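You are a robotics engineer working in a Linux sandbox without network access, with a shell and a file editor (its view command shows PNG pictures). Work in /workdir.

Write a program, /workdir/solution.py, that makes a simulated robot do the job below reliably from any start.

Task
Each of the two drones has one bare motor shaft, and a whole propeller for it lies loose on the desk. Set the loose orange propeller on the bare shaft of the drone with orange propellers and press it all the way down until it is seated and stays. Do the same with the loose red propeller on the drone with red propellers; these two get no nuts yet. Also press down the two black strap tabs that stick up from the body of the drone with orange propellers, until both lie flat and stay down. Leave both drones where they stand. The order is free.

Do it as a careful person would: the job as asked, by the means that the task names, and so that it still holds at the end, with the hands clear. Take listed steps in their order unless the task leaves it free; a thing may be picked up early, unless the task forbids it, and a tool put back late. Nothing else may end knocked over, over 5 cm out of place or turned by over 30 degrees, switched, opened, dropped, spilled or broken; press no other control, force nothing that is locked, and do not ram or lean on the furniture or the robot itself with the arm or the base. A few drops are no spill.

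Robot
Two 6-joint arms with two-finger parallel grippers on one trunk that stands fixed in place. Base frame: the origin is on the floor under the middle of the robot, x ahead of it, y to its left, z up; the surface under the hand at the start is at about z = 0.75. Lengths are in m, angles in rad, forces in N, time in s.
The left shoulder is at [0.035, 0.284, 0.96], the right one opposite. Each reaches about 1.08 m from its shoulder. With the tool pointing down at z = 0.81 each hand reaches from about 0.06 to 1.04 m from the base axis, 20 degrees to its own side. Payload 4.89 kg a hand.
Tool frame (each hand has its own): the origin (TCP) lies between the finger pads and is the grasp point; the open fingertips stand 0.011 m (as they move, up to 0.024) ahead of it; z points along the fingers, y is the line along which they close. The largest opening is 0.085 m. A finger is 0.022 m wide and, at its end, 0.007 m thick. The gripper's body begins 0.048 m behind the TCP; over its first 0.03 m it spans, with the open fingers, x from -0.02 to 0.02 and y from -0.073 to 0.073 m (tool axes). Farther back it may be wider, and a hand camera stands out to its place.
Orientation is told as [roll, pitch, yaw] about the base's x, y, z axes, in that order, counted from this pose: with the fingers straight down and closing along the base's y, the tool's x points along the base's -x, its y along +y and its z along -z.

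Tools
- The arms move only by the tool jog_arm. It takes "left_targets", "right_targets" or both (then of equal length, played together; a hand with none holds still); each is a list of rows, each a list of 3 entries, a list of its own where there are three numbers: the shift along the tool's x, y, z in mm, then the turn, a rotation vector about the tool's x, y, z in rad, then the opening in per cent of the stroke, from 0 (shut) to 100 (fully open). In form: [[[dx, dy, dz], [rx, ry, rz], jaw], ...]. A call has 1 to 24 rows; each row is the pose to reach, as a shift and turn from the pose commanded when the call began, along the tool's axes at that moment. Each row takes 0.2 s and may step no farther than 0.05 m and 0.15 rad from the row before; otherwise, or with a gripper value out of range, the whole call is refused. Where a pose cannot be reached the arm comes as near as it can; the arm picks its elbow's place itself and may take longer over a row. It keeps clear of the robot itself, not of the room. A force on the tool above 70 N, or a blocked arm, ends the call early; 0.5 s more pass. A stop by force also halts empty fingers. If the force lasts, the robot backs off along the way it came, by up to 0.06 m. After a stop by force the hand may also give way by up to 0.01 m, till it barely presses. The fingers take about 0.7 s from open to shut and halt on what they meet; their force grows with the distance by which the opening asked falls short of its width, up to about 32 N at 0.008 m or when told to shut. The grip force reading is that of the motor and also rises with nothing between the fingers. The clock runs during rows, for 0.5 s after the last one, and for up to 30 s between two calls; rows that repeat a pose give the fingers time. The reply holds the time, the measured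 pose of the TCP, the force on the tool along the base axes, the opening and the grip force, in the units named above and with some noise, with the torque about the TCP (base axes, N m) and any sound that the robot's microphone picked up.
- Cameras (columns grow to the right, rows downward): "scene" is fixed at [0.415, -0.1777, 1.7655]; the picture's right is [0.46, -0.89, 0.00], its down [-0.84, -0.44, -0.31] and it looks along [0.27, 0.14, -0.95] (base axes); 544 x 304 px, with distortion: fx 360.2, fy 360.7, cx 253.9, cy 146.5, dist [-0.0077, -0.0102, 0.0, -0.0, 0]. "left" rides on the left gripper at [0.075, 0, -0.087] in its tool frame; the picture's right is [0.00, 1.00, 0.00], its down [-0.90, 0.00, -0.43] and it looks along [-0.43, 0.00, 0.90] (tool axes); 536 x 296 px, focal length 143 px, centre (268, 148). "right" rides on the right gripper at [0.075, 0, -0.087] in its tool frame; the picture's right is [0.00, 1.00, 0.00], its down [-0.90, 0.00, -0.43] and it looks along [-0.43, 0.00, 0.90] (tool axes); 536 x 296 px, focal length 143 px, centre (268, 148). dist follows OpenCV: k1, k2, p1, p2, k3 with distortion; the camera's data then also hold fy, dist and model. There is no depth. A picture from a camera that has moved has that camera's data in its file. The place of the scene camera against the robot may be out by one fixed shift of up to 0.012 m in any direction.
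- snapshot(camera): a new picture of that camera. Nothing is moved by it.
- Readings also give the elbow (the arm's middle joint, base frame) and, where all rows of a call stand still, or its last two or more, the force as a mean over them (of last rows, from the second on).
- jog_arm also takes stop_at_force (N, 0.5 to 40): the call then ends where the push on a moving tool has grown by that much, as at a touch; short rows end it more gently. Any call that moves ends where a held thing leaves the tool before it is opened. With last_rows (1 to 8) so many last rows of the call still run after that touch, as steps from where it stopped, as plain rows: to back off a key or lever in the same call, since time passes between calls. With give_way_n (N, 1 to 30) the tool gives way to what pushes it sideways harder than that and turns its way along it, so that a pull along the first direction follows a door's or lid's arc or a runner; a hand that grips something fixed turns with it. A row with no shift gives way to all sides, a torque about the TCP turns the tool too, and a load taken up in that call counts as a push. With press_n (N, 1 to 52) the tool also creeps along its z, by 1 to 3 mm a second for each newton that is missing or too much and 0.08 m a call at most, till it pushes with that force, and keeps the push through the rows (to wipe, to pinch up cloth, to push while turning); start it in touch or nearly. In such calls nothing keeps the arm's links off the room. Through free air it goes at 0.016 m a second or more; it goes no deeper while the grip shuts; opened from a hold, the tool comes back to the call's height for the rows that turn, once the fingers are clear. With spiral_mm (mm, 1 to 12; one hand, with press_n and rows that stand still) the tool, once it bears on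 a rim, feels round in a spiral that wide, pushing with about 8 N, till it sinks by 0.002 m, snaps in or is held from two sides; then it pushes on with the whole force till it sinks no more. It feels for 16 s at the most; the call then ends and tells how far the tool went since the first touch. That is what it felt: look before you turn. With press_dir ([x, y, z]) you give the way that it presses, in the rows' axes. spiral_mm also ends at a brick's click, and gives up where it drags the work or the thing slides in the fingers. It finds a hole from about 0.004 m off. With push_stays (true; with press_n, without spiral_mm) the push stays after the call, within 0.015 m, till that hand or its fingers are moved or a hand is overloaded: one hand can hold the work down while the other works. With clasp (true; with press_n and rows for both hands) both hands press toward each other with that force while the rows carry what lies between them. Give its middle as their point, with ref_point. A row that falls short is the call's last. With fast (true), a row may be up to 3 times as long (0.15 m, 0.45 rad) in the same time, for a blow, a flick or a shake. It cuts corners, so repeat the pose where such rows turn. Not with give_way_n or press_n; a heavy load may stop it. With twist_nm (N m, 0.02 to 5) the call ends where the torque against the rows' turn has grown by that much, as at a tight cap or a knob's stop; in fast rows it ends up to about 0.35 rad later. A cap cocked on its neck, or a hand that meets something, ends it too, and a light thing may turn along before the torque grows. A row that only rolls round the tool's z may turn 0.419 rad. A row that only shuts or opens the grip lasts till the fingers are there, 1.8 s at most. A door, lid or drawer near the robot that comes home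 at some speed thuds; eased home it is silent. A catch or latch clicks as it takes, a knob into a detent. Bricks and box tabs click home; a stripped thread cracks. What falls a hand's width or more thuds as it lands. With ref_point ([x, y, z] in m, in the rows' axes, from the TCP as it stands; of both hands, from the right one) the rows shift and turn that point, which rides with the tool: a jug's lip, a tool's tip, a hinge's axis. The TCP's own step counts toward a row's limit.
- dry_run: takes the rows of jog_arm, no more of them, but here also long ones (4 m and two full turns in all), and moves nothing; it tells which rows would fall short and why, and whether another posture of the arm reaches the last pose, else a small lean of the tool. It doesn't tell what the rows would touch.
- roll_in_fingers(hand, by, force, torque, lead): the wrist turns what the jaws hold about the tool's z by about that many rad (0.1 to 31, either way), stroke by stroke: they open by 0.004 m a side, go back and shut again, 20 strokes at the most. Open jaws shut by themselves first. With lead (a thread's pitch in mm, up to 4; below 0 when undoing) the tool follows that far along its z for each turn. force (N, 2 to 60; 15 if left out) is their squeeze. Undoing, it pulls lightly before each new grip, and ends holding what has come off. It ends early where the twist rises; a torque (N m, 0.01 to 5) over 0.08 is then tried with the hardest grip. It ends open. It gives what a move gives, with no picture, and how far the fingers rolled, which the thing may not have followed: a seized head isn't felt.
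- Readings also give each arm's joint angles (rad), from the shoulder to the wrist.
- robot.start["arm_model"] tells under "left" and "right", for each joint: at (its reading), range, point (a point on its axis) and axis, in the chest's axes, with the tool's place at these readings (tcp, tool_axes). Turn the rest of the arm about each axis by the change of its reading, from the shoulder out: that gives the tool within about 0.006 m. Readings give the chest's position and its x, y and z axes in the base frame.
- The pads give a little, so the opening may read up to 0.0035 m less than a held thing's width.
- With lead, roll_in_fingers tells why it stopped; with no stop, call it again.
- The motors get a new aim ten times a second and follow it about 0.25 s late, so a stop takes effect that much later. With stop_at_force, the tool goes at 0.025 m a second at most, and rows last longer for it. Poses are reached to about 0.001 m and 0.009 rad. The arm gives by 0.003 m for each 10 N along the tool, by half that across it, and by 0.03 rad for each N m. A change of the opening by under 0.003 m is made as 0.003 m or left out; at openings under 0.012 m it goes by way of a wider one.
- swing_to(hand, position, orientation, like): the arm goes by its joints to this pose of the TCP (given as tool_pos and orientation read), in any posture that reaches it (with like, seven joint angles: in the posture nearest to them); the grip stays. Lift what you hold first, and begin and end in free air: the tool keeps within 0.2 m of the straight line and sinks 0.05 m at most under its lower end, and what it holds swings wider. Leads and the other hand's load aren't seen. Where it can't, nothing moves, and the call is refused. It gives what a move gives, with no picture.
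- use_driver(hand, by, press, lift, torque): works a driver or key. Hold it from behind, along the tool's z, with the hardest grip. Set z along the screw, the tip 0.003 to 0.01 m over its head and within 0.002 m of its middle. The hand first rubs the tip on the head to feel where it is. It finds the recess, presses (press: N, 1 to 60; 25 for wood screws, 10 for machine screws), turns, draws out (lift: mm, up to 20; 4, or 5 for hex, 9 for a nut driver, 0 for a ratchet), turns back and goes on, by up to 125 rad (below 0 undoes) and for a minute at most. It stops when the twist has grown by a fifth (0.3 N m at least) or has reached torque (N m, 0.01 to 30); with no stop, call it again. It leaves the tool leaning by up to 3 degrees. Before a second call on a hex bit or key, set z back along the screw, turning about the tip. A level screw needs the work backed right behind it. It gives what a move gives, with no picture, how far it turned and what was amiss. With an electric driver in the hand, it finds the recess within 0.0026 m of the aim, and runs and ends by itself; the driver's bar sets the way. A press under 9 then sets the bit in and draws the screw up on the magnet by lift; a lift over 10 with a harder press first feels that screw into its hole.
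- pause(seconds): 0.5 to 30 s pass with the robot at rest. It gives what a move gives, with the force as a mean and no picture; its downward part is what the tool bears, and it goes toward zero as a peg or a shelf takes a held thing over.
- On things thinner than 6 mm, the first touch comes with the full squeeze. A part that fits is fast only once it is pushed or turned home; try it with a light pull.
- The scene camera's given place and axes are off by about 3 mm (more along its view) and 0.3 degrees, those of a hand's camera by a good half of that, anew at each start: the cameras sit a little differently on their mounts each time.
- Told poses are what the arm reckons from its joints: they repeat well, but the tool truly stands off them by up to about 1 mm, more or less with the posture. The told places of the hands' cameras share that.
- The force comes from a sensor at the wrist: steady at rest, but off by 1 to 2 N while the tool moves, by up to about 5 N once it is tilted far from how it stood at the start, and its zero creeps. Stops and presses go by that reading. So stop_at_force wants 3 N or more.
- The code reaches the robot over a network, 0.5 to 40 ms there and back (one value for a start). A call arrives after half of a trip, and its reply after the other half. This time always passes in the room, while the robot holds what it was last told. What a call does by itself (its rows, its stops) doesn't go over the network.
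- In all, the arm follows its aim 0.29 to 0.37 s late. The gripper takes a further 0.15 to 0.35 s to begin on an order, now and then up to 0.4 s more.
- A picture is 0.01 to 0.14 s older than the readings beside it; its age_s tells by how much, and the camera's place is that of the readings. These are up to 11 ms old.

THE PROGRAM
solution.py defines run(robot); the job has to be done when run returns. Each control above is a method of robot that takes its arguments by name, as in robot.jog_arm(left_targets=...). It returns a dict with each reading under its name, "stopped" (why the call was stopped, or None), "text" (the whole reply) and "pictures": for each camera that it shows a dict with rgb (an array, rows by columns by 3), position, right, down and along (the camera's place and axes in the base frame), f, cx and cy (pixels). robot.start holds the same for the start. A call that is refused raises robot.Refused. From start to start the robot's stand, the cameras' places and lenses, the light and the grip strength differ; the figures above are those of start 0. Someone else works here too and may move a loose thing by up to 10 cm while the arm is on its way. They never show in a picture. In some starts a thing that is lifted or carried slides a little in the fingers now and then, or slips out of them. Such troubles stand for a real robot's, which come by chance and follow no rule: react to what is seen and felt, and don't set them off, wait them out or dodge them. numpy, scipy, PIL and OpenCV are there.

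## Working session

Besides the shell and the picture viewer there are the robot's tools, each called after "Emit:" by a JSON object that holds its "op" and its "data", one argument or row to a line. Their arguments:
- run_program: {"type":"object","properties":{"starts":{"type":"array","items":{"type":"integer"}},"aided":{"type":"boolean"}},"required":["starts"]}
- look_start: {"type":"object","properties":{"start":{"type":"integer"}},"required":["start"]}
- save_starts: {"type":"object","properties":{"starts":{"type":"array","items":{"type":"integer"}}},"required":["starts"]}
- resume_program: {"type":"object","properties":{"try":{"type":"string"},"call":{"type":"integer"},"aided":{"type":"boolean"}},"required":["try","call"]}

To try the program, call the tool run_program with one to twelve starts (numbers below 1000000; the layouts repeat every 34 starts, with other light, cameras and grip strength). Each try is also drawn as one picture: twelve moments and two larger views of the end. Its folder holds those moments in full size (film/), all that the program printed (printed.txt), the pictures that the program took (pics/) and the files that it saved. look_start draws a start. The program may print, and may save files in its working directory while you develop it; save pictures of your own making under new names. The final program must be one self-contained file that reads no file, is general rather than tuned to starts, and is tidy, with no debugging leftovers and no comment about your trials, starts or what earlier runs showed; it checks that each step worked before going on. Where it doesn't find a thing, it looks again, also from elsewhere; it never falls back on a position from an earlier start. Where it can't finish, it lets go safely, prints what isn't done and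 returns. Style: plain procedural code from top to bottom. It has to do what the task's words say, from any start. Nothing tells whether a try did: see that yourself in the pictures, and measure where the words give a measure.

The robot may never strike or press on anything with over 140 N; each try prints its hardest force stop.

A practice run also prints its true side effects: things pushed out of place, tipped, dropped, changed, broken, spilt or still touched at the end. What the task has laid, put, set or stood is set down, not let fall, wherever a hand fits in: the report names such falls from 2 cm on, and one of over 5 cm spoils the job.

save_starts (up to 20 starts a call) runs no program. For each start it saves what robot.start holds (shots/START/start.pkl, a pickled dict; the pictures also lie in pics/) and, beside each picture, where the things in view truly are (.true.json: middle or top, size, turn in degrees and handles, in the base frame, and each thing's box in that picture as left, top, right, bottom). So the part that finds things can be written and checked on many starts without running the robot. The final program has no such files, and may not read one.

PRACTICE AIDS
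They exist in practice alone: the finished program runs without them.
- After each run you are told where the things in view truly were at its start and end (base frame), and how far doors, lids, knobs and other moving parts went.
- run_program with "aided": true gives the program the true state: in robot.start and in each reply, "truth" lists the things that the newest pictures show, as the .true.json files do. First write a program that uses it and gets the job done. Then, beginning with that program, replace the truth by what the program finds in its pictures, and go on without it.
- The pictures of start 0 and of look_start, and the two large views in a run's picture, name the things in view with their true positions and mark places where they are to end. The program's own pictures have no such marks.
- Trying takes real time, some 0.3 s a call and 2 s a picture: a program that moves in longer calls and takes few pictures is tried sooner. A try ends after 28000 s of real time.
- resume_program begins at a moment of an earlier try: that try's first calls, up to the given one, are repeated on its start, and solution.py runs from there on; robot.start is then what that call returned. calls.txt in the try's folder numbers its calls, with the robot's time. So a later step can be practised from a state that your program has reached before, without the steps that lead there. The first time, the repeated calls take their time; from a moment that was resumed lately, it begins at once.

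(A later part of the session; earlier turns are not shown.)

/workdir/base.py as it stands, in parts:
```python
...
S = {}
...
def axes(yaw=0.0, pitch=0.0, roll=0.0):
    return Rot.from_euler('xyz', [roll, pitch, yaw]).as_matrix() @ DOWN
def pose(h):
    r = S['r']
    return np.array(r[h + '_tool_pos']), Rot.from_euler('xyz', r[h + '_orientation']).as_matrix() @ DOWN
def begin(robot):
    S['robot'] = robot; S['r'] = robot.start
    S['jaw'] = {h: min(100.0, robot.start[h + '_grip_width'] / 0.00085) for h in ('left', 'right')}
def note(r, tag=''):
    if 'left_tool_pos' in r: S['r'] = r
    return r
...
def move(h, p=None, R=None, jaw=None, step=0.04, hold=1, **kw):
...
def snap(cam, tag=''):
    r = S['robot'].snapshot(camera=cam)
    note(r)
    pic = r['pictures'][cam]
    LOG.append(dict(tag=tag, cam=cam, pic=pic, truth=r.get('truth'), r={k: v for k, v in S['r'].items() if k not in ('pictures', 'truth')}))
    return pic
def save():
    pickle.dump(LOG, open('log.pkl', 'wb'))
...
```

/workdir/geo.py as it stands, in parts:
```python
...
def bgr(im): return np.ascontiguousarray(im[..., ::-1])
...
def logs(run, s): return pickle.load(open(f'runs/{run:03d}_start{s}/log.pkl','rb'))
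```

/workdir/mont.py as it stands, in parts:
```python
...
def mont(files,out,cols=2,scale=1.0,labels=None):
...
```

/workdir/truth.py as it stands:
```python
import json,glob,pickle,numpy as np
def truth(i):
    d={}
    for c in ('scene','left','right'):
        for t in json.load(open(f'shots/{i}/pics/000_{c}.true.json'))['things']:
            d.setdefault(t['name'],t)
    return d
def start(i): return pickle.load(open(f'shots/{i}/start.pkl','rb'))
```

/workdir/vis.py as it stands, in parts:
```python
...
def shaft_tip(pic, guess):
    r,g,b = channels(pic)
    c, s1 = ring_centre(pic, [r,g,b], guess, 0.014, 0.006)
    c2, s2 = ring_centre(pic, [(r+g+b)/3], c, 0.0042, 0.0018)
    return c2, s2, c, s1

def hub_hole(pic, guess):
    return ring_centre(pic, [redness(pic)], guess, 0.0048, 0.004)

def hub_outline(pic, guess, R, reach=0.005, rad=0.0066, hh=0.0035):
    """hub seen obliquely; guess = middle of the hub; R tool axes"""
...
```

```bash
cd /workdir && cat > t2.py <<'E'
from geo import *; from mont import mont
L=logs(9,2)
for i,e in enumerate(L): print(i,e['tag'],e['cam'])
ims=[bgr(e['pic']['rgb']) for e in L if e['tag'].startswith(('overview','drone r','drone a'))]
mont(ims,'view/a.png',2,1.8)
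E
python t2.py; python - <<'E'
import sys; sys.path.insert(0,'/workdir')
import os; os.chdir('/workdir')
from truth import *
for k,t in truth(0).items():
    if 'red' in k or 'amber' in k: print(k,{a:b for a,b in t.items() if a not in('name','box')})
E
```

```text
0 overview left
1 overview right
2 drone open right
3 tabs open right
4 tabs shut right
5 drone amber-propeller drone right
6 motor top right
7 motor oblique right
8 prop top right
9 pregrasp right
10 down right
11 held right
12 carried right
13 near right
14 pressed right
15 seated top right
16 seated oblique right
17 drone red-propeller drone left
18 motor top left
19 motor oblique left
20 prop top left
21 pregrasp left
22 down left
23 held left
24 carried left
25 near left
26 pressed left
27 seated top left
28 seated oblique left
amber drone nose port motor {'centre': [0.745, -0.255, 0.776], 'moves': 'turns', 'axis': [0.0, 0.0, 1.0], 'pivot': [0.745, -0.255, 0.755], 'now': -0.0, 'shut_open': [0.0, 360.0]}
red drone nose starboard motor {'centre': [0.765, 0.159, 0.776], 'moves': 'turns', 'axis': [0.0, 0.0, 1.0], 'pivot': [0.765, 0.159, 0.755], 'now': 0.0, 'shut_open': [0.0, 360.0]}
amber drone nose strap tab {'centre': [0.839, -0.125, 0.808], 'handles': [[0.841, -0.114, 0.845]], 'moves': 'turns', 'axis': [-0.99, 0.16, 0.0], 'pivot': [0.837, -0.142, 0.785], 'now': 70.0, 'shut_open': [0.0, 70.0]}
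amber drone tail strap tab {'centre': [0.864, -0.251, 0.817], 'handles': [[0.864, -0.255, 0.849]], 'moves': 'turns', 'axis': [0.99, -0.16, 0.0], 'pivot': [0.866, -0.24, 0.79], 'now': 70.0, 'shut_open': [0.0, 70.0]}
amber nose port propeller {'centre': [0.75, -0.446, 0.757], 'size': [0.097, 0.112, 0.008], 'yaw': -90.0, 'tilt': 0, 'foot_top_z': [0.753, 0.761]}
red drone nose strap tab {'centre': [0.827, 0.097, 0.796], 'handles': [[0.821, 0.065, 0.811]], 'moves': 'turns', 'axis': [-0.99, 0.16, 0.0], 'pivot': [0.83, 0.12, 0.776], 'now': -0.0, 'shut_open': [0.0, 70.0]}
red nose port propeller {'centre': [0.74, -0.031, 0.786], 'size': [0.105, 0.111, 0.008], 'yaw': -89.0, 'tilt': 0, 'foot_top_z': [0.782, 0.79]}
red drone nose battery strap {'centre': [0.822, 0.072, 0.79], 'moves': 'slides', 'axis': [0.99, -0.16, 0.0], 'now': -0.0, 'shut_open': [-0.003, 0.003]}
red drone nose port motor {'centre': [0.736, -0.019, 0.775], 'moves': 'turns', 'axis': [0.0, 0.0, 1.0], 'pivot': [0.736, -0.019, 0.755], 'now': 0.3, 'shut_open': [0.0, 360.0]}
red nose starboard propeller {'centre': [0.763, 0.321, 0.754], 'size': [0.107, 0.109, 0.008], 'yaw': -90.0, 'tilt': 0, 'foot_top_z': [0.75, 0.758]}
red-propeller drone {'centre': [0.817, 0.059, 0.777], 'size': [0.219, 0.175, 0.044], 'yaw': -99.0, 'tilt': 0, 'foot_top_z': [0.755, 0.799]}
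amber tail port propeller {'centre': [0.868, -0.271, 0.788], 'size': [0.109, 0.107, 0.008], 'yaw': -90.0, 'tilt': 0, 'foot_top_z': [0.784, 0.792]}
amber drone tail port motor {'centre': [0.877, -0.278, 0.776], 'moves': 'turns', 'axis': [0.0, 0.0, 1.0], 'pivot': [0.877, -0.278, 0.755], 'now': -0.0, 'shut_open': [0.0, 360.0]}
red drone tail battery strap {'centre': [0.861, 0.04, 0.792], 'moves': 'slides', 'axis': [0.99, -0.16, 0.0], 'now': -0.0, 'shut_open': [-0.003, 0.003]}
```

View /workdir/view/a.png

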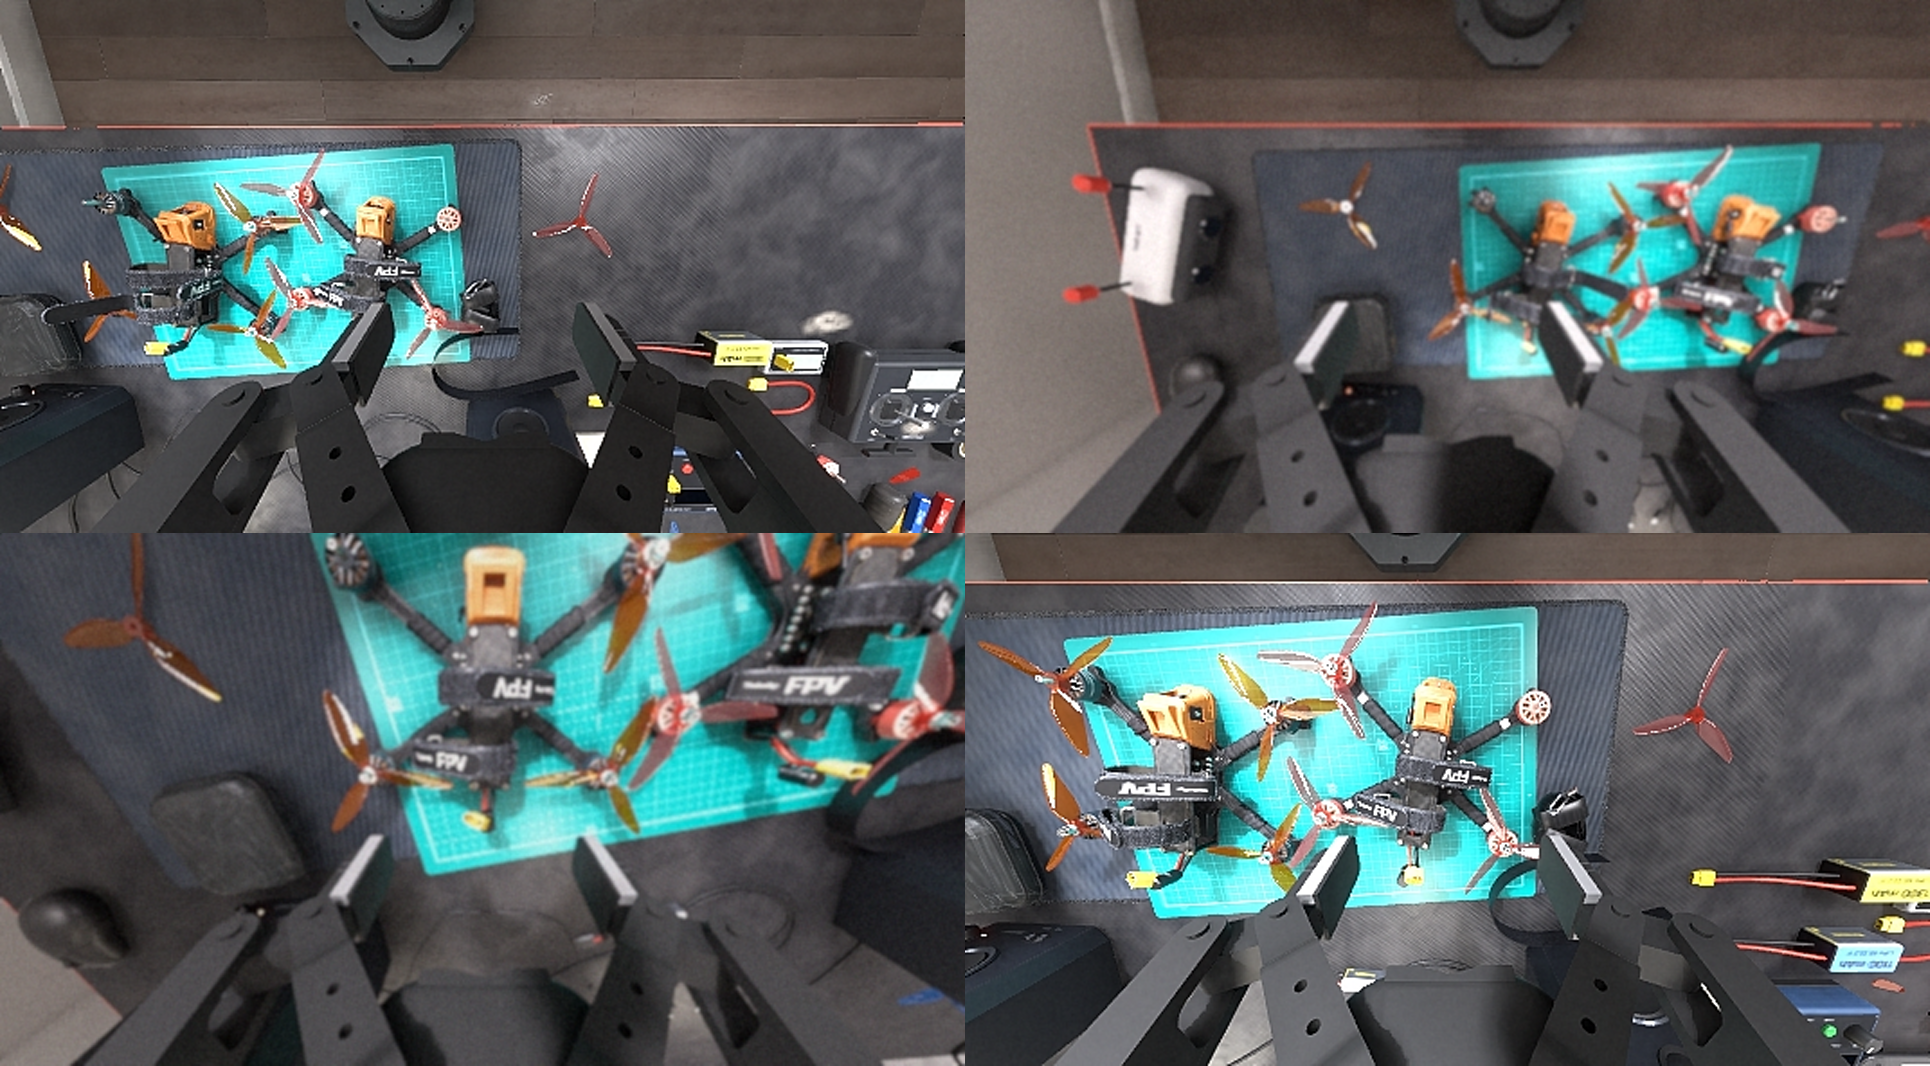

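```bash
cd /workdir && cat > e10.py <<'E'
Z=np.array([0,0,1.])
np.set_printoptions(precision=2,suppress=True,linewidth=200)
def run(robot):
    begin(robot); h='left'
    move(h,[0.76,0.17,0.90],axes(0.5),hold=3)
    p0,R0=pose(h)
    def step(d,n=1,**kw):
        note(robot.jog_arm(left_targets=[[list(d),[0,0,0],100]]*n,**kw)); p,R=pose(h)
        return np.r_[R0.T@(p-p0)*1000, Rot.from_matrix(R0.T@R).as_rotvec()*1000]
    for name,d,k in (('zero',(0,0,0),6),('x+',(.2,0,0),14),('x-',(-.2,0,0),14),('y+',(0,.2,0),14),('y-',(0,-.2,0),14),('z',(0,0,1),8),('z-',(0,0,-1),8),('x1',(1,0,0),6),('x-1',(-1,0,0),6),('z10',(0,0,10),4),('z-10',(0,0,-10),4)):
        print(name)
        for i in range(k): print('  ',step(d),S['r']['left_joint angles'])
E
cat base.py vis.py e10.py > solution.py
```

```text
(no output)
```

Emit:
{"op": "run_program", "data": {
  "starts": [2],
  "aided": true
}}

```text
start 2: the program ran to its end; ended at 84 s after 99 calls; force stops 0; side effects: none; picture: runs/012_start2/film.png
truly, at the start (base frame, m): amber drone nose port motor middle [0.745, -0.205, 0.776], turned to -0.0 degrees (shut 0.0, open 360.0); red drone nose starboard motor middle [0.765, 0.209, 0.776], turned to 0.0 degrees (shut 0.0, open 360.0); amber drone nose strap tab middle [0.839, -0.075, 0.808], turned to 70.0 degrees (shut 0.0, open 70.0); amber drone tail strap tab middle [0.864, -0.201, 0.817], turned to 70.0 degrees (shut 0.0, open 70.0); amber nose port propeller middle [0.75, -0.396, 0.757], turned -90.0 degrees; red drone nose strap tab middle [0.827, 0.147, 0.796], turned to -0.0 degrees (shut 0.0, open 70.0); red drone nose battery strap middle [0.822, 0.122, 0.79], slid to -0.0 (shut -0.003, open 0.003); red nose port propeller middle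 [0.74, 0.019, 0.786], turned -89.0 degrees; amber drone nose battery strap middle [0.831, -0.13, 0.797], slid to -0.0 (shut -0.003, open 0.003); red drone nose port motor middle [0.736, 0.031, 0.775], turned to 0.3 degrees (shut 0.0, open 360.0); red-propeller drone middle [0.817, 0.109, 0.777], turned -99.0 degrees; amber-propeller drone middle [0.825, -0.126, 0.777], turned -99.0 degrees; red drone tail battery strap middle [0.861, 0.09, 0.792], slid to -0.0 (shut -0.003, open 0.003); amber tail port propeller middle [0.868, -0.221, 0.788], turned -90.0 degrees; red drone tail strap tab middle [0.857, 0.065, 0.797], turned to -0.0 degrees (shut 0.0, open 70.0); red nose starboard propeller middle [0.763, 0.371, 0.754], turned -90.0 degrees
truly, at the end (base frame, m): amber drone nose port motor middle [0.745, -0.205, 0.776], turned to -0.0 degrees (shut 0.0, open 360.0); red drone nose starboard motor middle [0.765, 0.209, 0.776], turned to 0.0 degrees (shut 0.0, open 360.0); amber drone nose strap tab middle [0.839, -0.075, 0.808], turned to 70.0 degrees (shut 0.0, open 70.0); amber drone tail strap tab middle [0.864, -0.201, 0.817], turned to 70.0 degrees (shut 0.0, open 70.0); red drone nose strap tab middle [0.827, 0.147, 0.796], turned to -0.0 degrees (shut 0.0, open 70.0); red drone nose battery strap middle [0.822, 0.122, 0.79], slid to -0.0 (shut -0.003, open 0.003); red-propeller drone middle [0.817, 0.109, 0.777], turned -99.0 degrees; red drone tail battery strap middle [0.861, 0.09, 0.792], slid to -0.0 (shut -0.003, open 0.003); red drone tail strap tab middle [0.857, 0.065, 0.797], turned to -0.0 degrees (shut 0.0, open 70.0); red tail starboard propeller middle [0.894, 0.199, 0.786], turned -90.0 degrees; red nose port propeller middle [0.74, 0.019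, 0.786], turned -89.0 degrees; red drone tail starboard motor middle [0.897, 0.187, 0.776], turned to -0.3 degrees (shut 0.0, open 360.0); red drone nose port motor middle [0.736, 0.031, 0.775], turned to 0.3 degrees (shut 0.0, open 360.0); red drone power socket middle [0.915, 0.099, 0.807], turned to 8.0 degrees (shut -15.0, open 45.0); tied strap bundle middle [0.881, 0.246, 0.77], turned -88.0 degrees; red drone power wires middle [0.904, 0.093, 0.788], turned to -0.0 degrees (shut -10.0, open 10.0)
truly, parts that move: amber drone nose port motor turns from 0 (shut) to 360 (open) degrees: -0 at the start, -0 to -0 on the way, -0 at the end; red drone nose starboard motor turns from 0 (shut) to 360 (open) degrees: 0 at the start, 0 to 0 on the way, 0 at the end; amber drone nose strap tab turns from 0 (shut) to 70 (open) degrees: 70 at the start, 70 to 70 on the way, 70 at the end; amber drone tail strap tab turns from 0 (shut) to 70 (open) degrees: 70 at the start, 70 to 70 on the way, 70 at the end; red drone nose strap tab turns from 0 (shut) to 70 (open) degrees: -0 at the start, -0 to -0 on the way, -0 at the end; red drone nose battery strap slides from -3 (shut) to 3 (open) mm: -0 at the start, -0 to -0 on the way, -0 at the end; amber drone nose battery strap slides from -3 (shut) to 3 (open) mm: -0 at the start, -0 to -0 on the way, -0 at the end; red drone nose port motor turns from 0 (shut) to 360 (open) degrees: 0.3 at the start, 0.3 to 0.3 on the way, 0.3 at the end
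]
z-
   [-0.56 -0.2   7.4   0.    0.    0.  ] [0.162, 0.689, 0.0, 1.285, 1.974, 1.573, 0.658]
   [-0.25 -0.14  6.2   0.    0.    0.  ] [0.162, 0.688, 0.0, 1.283, 1.972, 1.573, 0.658]
   [-0.56 -0.42  5.3   0.    0.    0.  ] [0.162, 0.688, 0.0, 1.281, 1.97, 1.573, 0.658]
   [-0.79 -0.2   4.2   0.    0.    0.  ] [0.162, 0.686, 0.0, 1.281, 1.969, 1.573, 0.658]
   [-0.79 -0.2   3.2   0.    0.    0.  ] [0.162, 0.684, 0.0, 1.279, 1.965, 1.573, 0.658]
   [-0.65 -0.47  2.1   0.    0.    0.  ] [0.162, 0.684, 0.0, 1.278, 1.963, 1.573, 0.658]
   [-0.66 -0.25  1.2   0.    0.    0.  ] [0.162, 0.682, 0.0, 1.276, 1.962, 1.573, 0.658]
   [-0.66 -0.47 -0.1   0.    0.    0.  ] [0.162, 0.682, 0.0, 1.276, 1.96, 1.573, 0.658]
x1
   [ 0.72 -0.29 -0.2   0.    0.    0.  ] [0.162, 0.681, 0.0, 1.278, 1.96, 1.573, 0.658]
   [ 1.58 -0.4  -0.2   0.    0.    0.  ] [0.164, 0.679, 0.0, 1.281, 1.962, 1.573, 0.66]
   [ 2.57 -0.77 -0.21  0.    0.    0.  ] [0.164, 0.677, 0.0, 1.283, 1.962, 1.573, 0.661]
   [ 3.51 -0.6  -0.31  0.    0.    0.  ] [0.166, 0.675, 0.0, 1.285, 1.963, 1.573, 0.661]
   [ 4.63 -0.79 -0.31  0.    0.    0.  ] [0.166, 0.675, 0.0, 1.288, 1.963, 1.573, 0.663]
   [ 5.35 -0.86 -0.21  0.    0.    0.  ] [0.168, 0.674, 0.0, 1.29, 1.965, 1.573, 0.663]
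x-1
   [ 4.77 -0.83 -0.51  0.    0.    0.  ] [0.166, 0.675, 0.0, 1.288, 1.963, 1.573, 0.663]
   [ 3.64 -0.64 -0.21  0.    0.    0.  ] [0.166, 0.675, 0.0, 1.285, 1.962, 1.573, 0.661]
   [ 2.66 -0.72 -0.11  0.    0.    0.  ] [0.164, 0.677, 0.0, 1.283, 1.962, 1.573, 0.661]
   [ 1.63 -0.71 -0.3   0.    0.    0.  ] [0.164, 0.679, 0.0, 1.279, 1.96, 1.573, 0.66]
   [ 0.64 -0.34 -0.2   0.    0.    0.  ] [0.162, 0.681, 0.0, 1.278, 1.96, 1.573, 0.66]
   [-0.47 -0.6  -0.5   0.    0.    0.  ] [0.162, 0.682, 0.0, 1.274, 1.958, 1.573, 0.658]
z10
   [-0.37 -0.33 10.7   0.    0.    0.  ] [0.162, 0.693, 0.0, 1.286, 1.979, 1.573, 0.658]
   [-0.56 -0.78 19.6   0.   -2.    0.  ] [0.162, 0.702, 0.0, 1.295, 2.0, 1.573, 0.658]
   [-0.43 -0.15 30.1   0.    0.    0.  ] [0.162, 0.712, 0.0, 1.307, 2.021, 1.573, 0.658]
   [ 0.09 -0.22 40.    0.    0.    0.  ] [0.162, 0.723, 0.0, 1.316, 2.04, 1.573, 0.658]
z-10
   [-0.24 -0.5  30.5   0.    0.    0.  ] [0.162, 0.712, 0.0, 1.307, 2.021, 1.573, 0.658]
   [-0.22 -0.37 20.5   0.   -2.    0.  ] [0.162, 0.702, 0.0, 1.299, 2.002, 1.573, 0.658]
   [ 0.12 -0.4  10.4   0.    0.    0.  ] [0.162, 0.691, 0.0, 1.288, 1.981, 1.573, 0.658]
   [-0.08 -0.27 -0.5   0.   -2.    0.  ] [0.162, 0.681, 0.0, 1.278, 1.96, 1.573, 0.658]
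```

```bash
cd /workdir && cat runs/012_start2/printed.txt
```

```text
zero
   [ 0.09  0.05 -0.    0.    0.    0.  ] [0.162, 0.681, 0.0, 1.278, 1.96, 1.573, 0.658]
   [ 0.09  0.05 -0.    0.    0.    0.  ] [0.162, 0.681, 0.0, 1.278, 1.96, 1.573, 0.658]
   [ 0.09  0.05 -0.    0.    0.    0.  ] [0.162, 0.681, 0.0, 1.278, 1.96, 1.573, 0.658]
   [ 0.09  0.05 -0.    0.    0.    0.  ] [0.162, 0.681, 0.0, 1.278, 1.96, 1.573, 0.658]
   [ 0.09  0.05 -0.    0.    0.    0.  ] [0.162, 0.681, 0.0, 1.278, 1.96, 1.573, 0.658]
   [ 0.09  0.05 -0.    0.    0.    0.  ] [0.162, 0.681, 0.0, 1.278, 1.96, 1.573, 0.658]
x+
   [ 0.09  0.05 -0.    0.    0.    0.  ] [0.162, 0.681, 0.0, 1.278, 1.96, 1.573, 0.658]
   [ 0.09  0.05 -0.    0.    0.    0.  ] [0.162, 0.681, 0.0, 1.278, 1.96, 1.573, 0.658]
   [ 0.09  0.05 -0.    0.    0.    0.  ] [0.162, 0.681, 0.0, 1.278, 1.96, 1.573, 0.658]
   [ 0.09  0.05 -0.    0.    0.    0.  ] [0.162, 0.681, 0.0, 1.278, 1.96, 1.573, 0.658]
   [ 1.08 -0.1   0.1   0.    0.    0.  ] [0.162, 0.679, 0.0, 1.281, 1.962, 1.573, 0.66]
   [ 1.08 -0.1   0.1   0.    0.    0.  ] [0.162, 0.679, 0.0, 1.281, 1.962, 1.573, 0.66]
   [ 1.08 -0.1   0.1   0.    0.    0.  ] [0.162, 0.679, 0.0, 1.281, 1.962, 1.573, 0.66]
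   [ 1.08 -0.1   0.1   0.    0.    0.  ] [0.162, 0.679, 0.0, 1.281, 1.962, 1.573, 0.66]
   [ 1.08 -0.1   0.1   0.    0.    0.  ] [0.162, 0.679, 0.0, 1.281, 1.962, 1.573, 0.66]
   [ 1.93 -0.21  0.1   0.    0.    0.  ] [0.164, 0.677, 0.0, 1.283, 1.963, 1.573, 0.66]
   [ 1.88 -0.12  0.1   0.    0.    0.  ] [0.164, 0.677, 0.0, 1.283, 1.963, 1.573, 0.66]
   [ 1.88 -0.12  0.1   0.    0.    0.  ] [0.164, 0.677, 0.0, 1.283, 1.963, 1.573, 0.66]
   [ 1.88 -0.12  0.1   0.    0.    0.  ] [0.164, 0.677, 0.0, 1.283, 1.963, 1.573, 0.66]
   [ 1.88 -0.12  0.1   0.    0.    0.  ] [0.164, 0.677, 0.0, 1.283, 1.963, 1.573, 0.66]
x-
   [ 1.88 -0.12  0.1   0.    0.    0.  ] [0.164, 0.677, 0.0, 1.283, 1.963, 1.573, 0.66]
   [ 1.88 -0.12  0.1   0.    0.    0.  ] [0.164, 0.677, 0.0, 1.283, 1.963, 1.573, 0.66]
   [ 1.88 -0.12  0.1   0.    0.    0.  ] [0.164, 0.677, 0.0, 1.283, 1.963, 1.573, 0.66]
   [ 1.88 -0.12  0.1   0.    0.    0.  ] [0.164, 0.677, 0.0, 1.283, 1.963, 1.573, 0.66]
   [ 1.88 -0.12  0.1   0.    0.    0.  ] [0.164, 0.677, 0.0, 1.283, 1.963, 1.573, 0.66]
   [ 1.35 -0.18  0.2   0.    0.    0.  ] [0.162, 0.679, 0.0, 1.281, 1.962, 1.573, 0.66]
   [ 1.48 -0.22  0.2   0.    0.    0.  ] [0.162, 0.679, 0.0, 1.281, 1.962, 1.573, 0.66]
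   [ 1.44 -0.13  0.2   0.    0.    0.  ] [0.162, 0.679, 0.0, 1.281, 1.962, 1.573, 0.66]
   [ 1.48 -0.22  0.2   0.    0.    0.  ] [0.162, 0.679, 0.0, 1.281, 1.962, 1.573, 0.66]
   [ 1.44 -0.13  0.2   0.    0.    0.  ] [0.162, 0.679, 0.0, 1.281, 1.962, 1.573, 0.66]
   [ 0.1  -0.18  0.1   0.    0.    0.  ] [0.162, 0.681, 0.0, 1.278, 1.96, 1.573, 0.658]
   [ 0.1  -0.18  0.1   0.    0.    0.  ] [0.162, 0.681, 0.0, 1.278, 1.96, 1.573, 0.658]
   [ 0.14 -0.26  0.1   0.    0.    0.  ] [0.162, 0.681, 0.0, 1.278, 1.96, 1.573, 0.658]
   [ 0.1  -0.18  0.1   0.    0.    0.  ] [0.162, 0.681, 0.0, 1.278, 1.96, 1.573, 0.658]
y+
   [ 0.1  -0.18  0.1   0.    0.    0.  ] [0.162, 0.681, 0.0, 1.278, 1.96, 1.573, 0.658]
   [ 0.1  -0.18  0.1   0.    0.    0.  ] [0.162, 0.681, 0.0, 1.278, 1.96, 1.573, 0.658]
   [ 0.1  -0.18  0.1   0.    0.    0.  ] [0.162, 0.681, 0.0, 1.278, 1.96, 1.573, 0.658]
   [ 0.14 -0.26  0.1   0.    0.    0.  ] [0.162, 0.681, 0.0, 1.278, 1.96, 1.573, 0.658]
   [ 0.07  0.72 -0.1   0.    0.    0.  ] [0.161, 0.679, 0.0, 1.281, 1.962, 1.573, 0.656]
   [ 0.07  0.72 -0.    0.    0.    0.  ] [0.161, 0.679, 0.0, 1.281, 1.962, 1.573, 0.656]
   [ 0.07  0.72 -0.    0.    0.    0.  ] [0.161, 0.679, 0.0, 1.281, 1.962, 1.573, 0.658]
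   [ 0.15  0.77 -0.    0.    0.    0.  ] [0.161, 0.679, 0.0, 1.281, 1.962, 1.573, 0.656]
   [-0.59  1.73  0.2   0.    0.    0.  ] [0.159, 0.679, 0.0, 1.281, 1.962, 1.573, 0.656]
   [-0.82  1.94  0.1   0.    0.    0.  ] [0.159, 0.679, 0.0, 1.281, 1.962, 1.573, 0.654]
   [-0.82  1.94  0.2   0.    0.    0.  ] [0.159, 0.679, 0.0, 1.281, 1.962, 1.573, 0.654]
   [-0.82  1.94  0.1   0.    0.    0.  ] [0.159, 0.679, 0.0, 1.281, 1.962, 1.573, 0.654]
   [-0.82  1.94  0.2   0.    0.    0.  ] [0.159, 0.679, 0.0, 1.281, 1.962, 1.573, 0.654]
   [-0.71  2.57  0.    0.    0.    0.  ] [0.159, 0.677, 0.0, 1.285, 1.963, 1.573, 0.654]
y-
   [-0.71  2.57  0.    0.    0.    0.  ] [0.159, 0.677, 0.0, 1.285, 1.963, 1.573, 0.654]
   [-0.69  1.9   0.1   0.    0.    0.  ] [0.159, 0.679, 0.0, 1.281, 1.962, 1.573, 0.654]
   [-0.78  1.85  0.    0.    0.    0.  ] [0.159, 0.679, 0.0, 1.281, 1.962, 1.573, 0.654]
   [-0.78  1.85  0.    0.    0.    0.  ] [0.159, 0.679, 0.0, 1.281, 1.962, 1.573, 0.654]
   [-0.78  1.85  0.    0.    0.    0.  ] [0.159, 0.679, 0.0, 1.281, 1.962, 1.573, 0.654]
   [-0.78  1.85  0.    0.    0.    0.  ] [0.159, 0.679, 0.0, 1.281, 1.962, 1.573, 0.654]
   [-0.79  0.82  0.    0.    0.    0.  ] [0.161, 0.681, 0.0, 1.278, 1.96, 1.573, 0.656]
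   [-0.83  0.91  0.    0.    0.    0.  ] [0.161, 0.681, 0.0, 1.278, 1.96, 1.573, 0.656]
   [-0.83  0.91  0.    0.    0.    0.  ] [0.161, 0.681, 0.0, 1.278, 1.96, 1.573, 0.656]
   [-0.83  0.91  0.    0.    0.    0.  ] [0.161, 0.681, 0.0, 1.278, 1.96, 1.573, 0.656]
   [-0.79  0.82  0.    0.    0.    0.  ] [0.161, 0.681, 0.0, 1.278, 1.96, 1.573, 0.656]
   [-0.93 -0.16 -0.1   0.    0.    0.  ] [0.162, 0.682, 0.0, 1.276, 1.958, 1.573, 0.658]
   [-0.93 -0.16 -0.1   0.    0.    0.  ] [0.161, 0.682, 0.0, 1.276, 1.96, 1.573, 0.658]
   [-0.93 -0.16 -0.1   0.    0.    0.  ] [0.161, 0.682, 0.0, 1.276, 1.96, 1.573, 0.658]
z
   [ 0.23 -0.22  1.    0.    0.    0.  ] [0.162, 0.682, 0.0, 1.279, 1.963, 1.573, 0.658]
   [-1.03  0.01  2.    0.    0.    0.  ] [0.161, 0.684, 0.0, 1.278, 1.963, 1.573, 0.658]
   [-0.88 -0.25  3.    0.    0.    0.  ] [0.161, 0.686, 0.0, 1.279, 1.965, 1.573, 0.658]
   [-0.7  -0.16  4.3   0.    0.    0.  ] [0.162, 0.686, 0.0, 1.279, 1.967, 1.573, 0.658]
   [-0.57 -0.2   5.    0.    0.    0.  ] [0.162, 0.688, 0.0, 1.281, 1.97, 1.573, 0.658]
   [-0.79 -0.2   6.3   0.    0.    0.  ] [0.162, 0.688, 0.0, 1.283, 1.972, 1.573, 0.658]
   [-0.74 -0.07  7.3   0.    0.    0.  ] [0.162, 0.689, 0.0, 1.283, 1.974, 1.573, 0.658]
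   [-0.69 -0.16  8.2   0.    0.    0.  ] [0.162, 0.689, 0.0, 1.285, 1.976, 1.573, 0.658]
z-
   [-0.56 -0.2   7.4   0.    0.    0.  ] [0.162, 0.689, 0.0, 1.285, 1.974, 1.573, 0.658]
   [-0.25 -0.14  6.2   0.    0.    0.  ] [0.162, 0.688, 0.0, 1.283, 1.972, 1.573, 0.658]
   [-0.56 -0.42  5.3   0.    0.    0.  ] [0.162, 0.688, 0.0, 1.281, 1.97, 1.573, 0.658]
   [-0.79 -0.2   4.2   0.    0.    0.  ] [0.162, 0.686, 0.0, 1.281, 1.969, 1.573, 0.658]
   [-0.79 -0.2   3.2   0.    0.    0.  ] [0.162, 0.684, 0.0, 1.279, 1.965, 1.573, 0.658]
   [-0.65 -0.47  2.1   0.    0.    0.  ] [0.162, 0.684, 0.0, 1.278, 1.963, 1.573, 0.658]
   [-0.66 -0.25  1.2   0.    0.    0.  ] [0.162, 0.682, 0.0, 1.276, 1.962, 1.573, 0.658]
   [-0.66 -0.47 -0.1   0.    0.    0.  ] [0.162, 0.682, 0.0, 1.276, 1.96, 1.573, 0.658]
x1
   [ 0.72 -0.29 -0.2   0.    0.    0.  ] [0.162, 0.681, 0.0, 1.278, 1.96, 1.573, 0.658]
   [ 1.58 -0.4  -0.2   0.    0.    0.  ] [0.164, 0.679, 0.0, 1.281, 1.962, 1.573, 0.66]
   [ 2.57 -0.77 -0.21  0.    0.    0.  ] [0.164, 0.677, 0.0, 1.283, 1.962, 1.573, 0.661]
   [ 3.51 -0.6  -0.31  0.    0.    0.  ] [0.166, 0.675, 0.0, 1.285, 1.963, 1.573, 0.661]
   [ 4.63 -0.79 -0.31  0.    0.    0.  ] [0.166, 0.675, 0.0, 1.288, 1.963, 1.573, 0.663]
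   [ 5.35 -0.86 -0.21  0.    0.    0.  ] [0.168, 0.674, 0.0, 1.29, 1.965, 1.573, 0.663]
x-1
   [ 4.77 -0.83 -0.51  0.    0.    0.  ] [0.166, 0.675, 0.0, 1.288, 1.963, 1.573, 0.663]
   [ 3.64 -0.64 -0.21  0.    0.    0.  ] [0.166, 0.675, 0.0, 1.285, 1.962, 1.573, 0.661]
   [ 2.66 -0.72 -0.11  0.    0.    0.  ] [0.164, 0.677, 0.0, 1.283, 1.962, 1.573, 0.661]
   [ 1.63 -0.71 -0.3   0.    0.    0.  ] [0.164, 0.679, 0.0, 1.279, 1.96, 1.573, 0.66]
   [ 0.64 -0.34 -0.2   0.    0.    0.  ] [0.162, 0.681, 0.0, 1.278, 1.96, 1.573, 0.66]
   [-0.47 -0.6  -0.5   0.    0.    0.  ] [0.162, 0.682, 0.0, 1.274, 1.958, 1.573, 0.658]
z10
   [-0.37 -0.33 10.7   0.    0.    0.  ] [0.162, 0.693, 0.0, 1.286, 1.979, 1.573, 0.658]
   [-0.56 -0.78 19.6   0.   -2.    0.  ] [0.162, 0.702, 0.0, 1.295, 2.0, 1.573, 0.658]
   [-0.43 -0.15 30.1   0.    0.    0.  ] [0.162, 0.712, 0.0, 1.307, 2.021, 1.573, 0.658]
   [ 0.09 -0.22 40.    0.    0.    0.  ] [0.162, 0.723, 0.0, 1.316, 2.04, 1.573, 0.658]
z-10
   [-0.24 -0.5  30.5   0.    0.    0.  ] [0.162, 0.712, 0.0, 1.307, 2.021, 1.573, 0.658]
   [-0.22 -0.37 20.5   0.   -2.    0.  ] [0.162, 0.702, 0.0, 1.299, 2.002, 1.573, 0.658]
   [ 0.12 -0.4  10.4   0.    0.    0.  ] [0.162, 0.691, 0.0, 1.288, 1.981, 1.573, 0.658]
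   [-0.08 -0.27 -0.5   0.   -2.    0.  ] [0.162, 0.681, 0.0, 1.278, 1.96, 1.573, 0.658]
```

```bash
cd /workdir && cat > e11.py <<'E'
Z=np.array([0,0,1.]); CAM=np.array([0.075,0,-0.087])
np.set_printoptions(precision=2,suppress=True)
def heard(): return [l[:14] for l in S['r']['text'].split('\n') if l.startswith(('heard','stopped'))]
def shift(h,d,**kw):
    p,R=pose(h); return move(h,p+d,R,**kw)
def rows(h,pts,**kw):
    return note(S['robot'].jog_arm(**{h+'_targets':[[list(map(float,p)),[0,0,0],float(S['jaw'][h])] for p in pts]},**kw))
def run(robot):
    begin(robot)
    T={t['name']:t for t in robot.start['truth']}
    o=np.array(T['amber drone nose port motor']['centre'])-[0.745,-0.255,0.776]
    out=[]
    for h,hub,yaw,m in (('left',np.array([0.7695,0.3295,0.750]),44,np.array([0.7653,0.1592,0.797])),('right',np.array([0.750,-0.431,0.753]),-90,np.array([0.745,-0.255,0.799]))):
        hub=hub+o; m=m+o; R=axes(np.radians(yaw))
        move(h,hub-R@CAM+Z*0.20,R,jaw=28); move(h,hub-R@CAM+Z*0.13,R,hold=2); pic=snap(h,'prop top'); hole,s=hub_hole(pic,hub+Z*0.0035)
        if s<0.7: print('no prop'); continue
        p=hole-R[:,0]*0.018; p[2]=hub[2]
        move(h,p+Z*0.036,R)
        move(h,p+Z*0.020,R,step=0.003,stop_at_force=4); shift(h,Z*0.001,hold=2); pic=snap(h,'down')
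        p,Q=pose(h); c,s=hub_outline(pic,p+Q@[.018,0,.0195],Q); bias=Q.T@(c-hole); bias[2]=0
        shift(h,R[:,0]*0.011,step=0.002,jaw=20,hold=2); move(h,jaw=0,hold=5); p0=pose(h)[0]
        shift(h,Z*0.012,step=0.01,hold=2); pic=snap(h,'held'); p,Q=pose(h); c,s=hub_outline(pic,p+Q@[.0115,0,.0195],Q); held=Q.T@(c-p)-bias; held[2]=p0[2]-hub[2]
        print(h,'bias',bias*1000,'held',held*1000)
        shift(h,Z*0.045,step=0.01)
        offs=[(0,0),(1,0),(0,1),(-1,0),(0,-1),(1.1,1.1),(-1.1,1.1),(-1.1,-1.1),(1.1,-1.1),(0,0)]
        for off in offs:
            q=m-R@CAM; q[2]=0.833; move(h,q,R,step=0.02,hold=2); pic=snap(h,'shaft'); m,s2,c1,s1=shaft_tip(pic,m)
            p,Q=pose(h); c,s=hub_outline(pic,p+Q@[.0115,0,.0195],Q); now=Q.T@(c-p)-bias
            aim=m+R@[off[0]/1000,off[1]/1000,0]
            move(h,aim-R@held+Z*0.007,R,step=0.02); move(h,aim-R@held+Z*0.002,R)
            p,Q=pose(h); a=R.T@(p+Q@held-m)*1000; dz=1.2-a[2]
            t=np.linspace(0,1,21)[1:]**0.6; ang=t*2*np.pi*3
            rows(h,[(0,0,dz/2),(0,0,dz)]+[(2.0*k*np.cos(w),2.0*k*np.sin(w),dz) for k,w in zip(t,ang)]+[(0,0,dz)]*2); f=np.array(S['r'][h+'_force'])
            shift(h,-Z*0.007,step=0.0015,stop_at_force=5); miss=bool(S['r']['stopped']); p,Q=pose(h); b=R.T@(p+Q@held-m)*1000
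            print(off,a[:2],b,'MISS' if miss else 'in  ',f,'now',(now-held)[:2]*1000,'%.2f'%s2,m[:2]*1000,S['r'][h+'_grip_width'])
            out.append((h,a,b,miss,now-held))
            shift(h,Z*(0.833-p[2]),step=0.005)
        move(h,p0+Z*0.055,R,step=0.02); move(h,p0,R,step=0.01); move(h,jaw=25,hold=4); move(h,p0+Z*0.2,R)
    save(); pickle.dump(out,open('out.pkl','wb'))
E
cat base.py vis.py e11.py > solution.py
```

```text
(no output)
```

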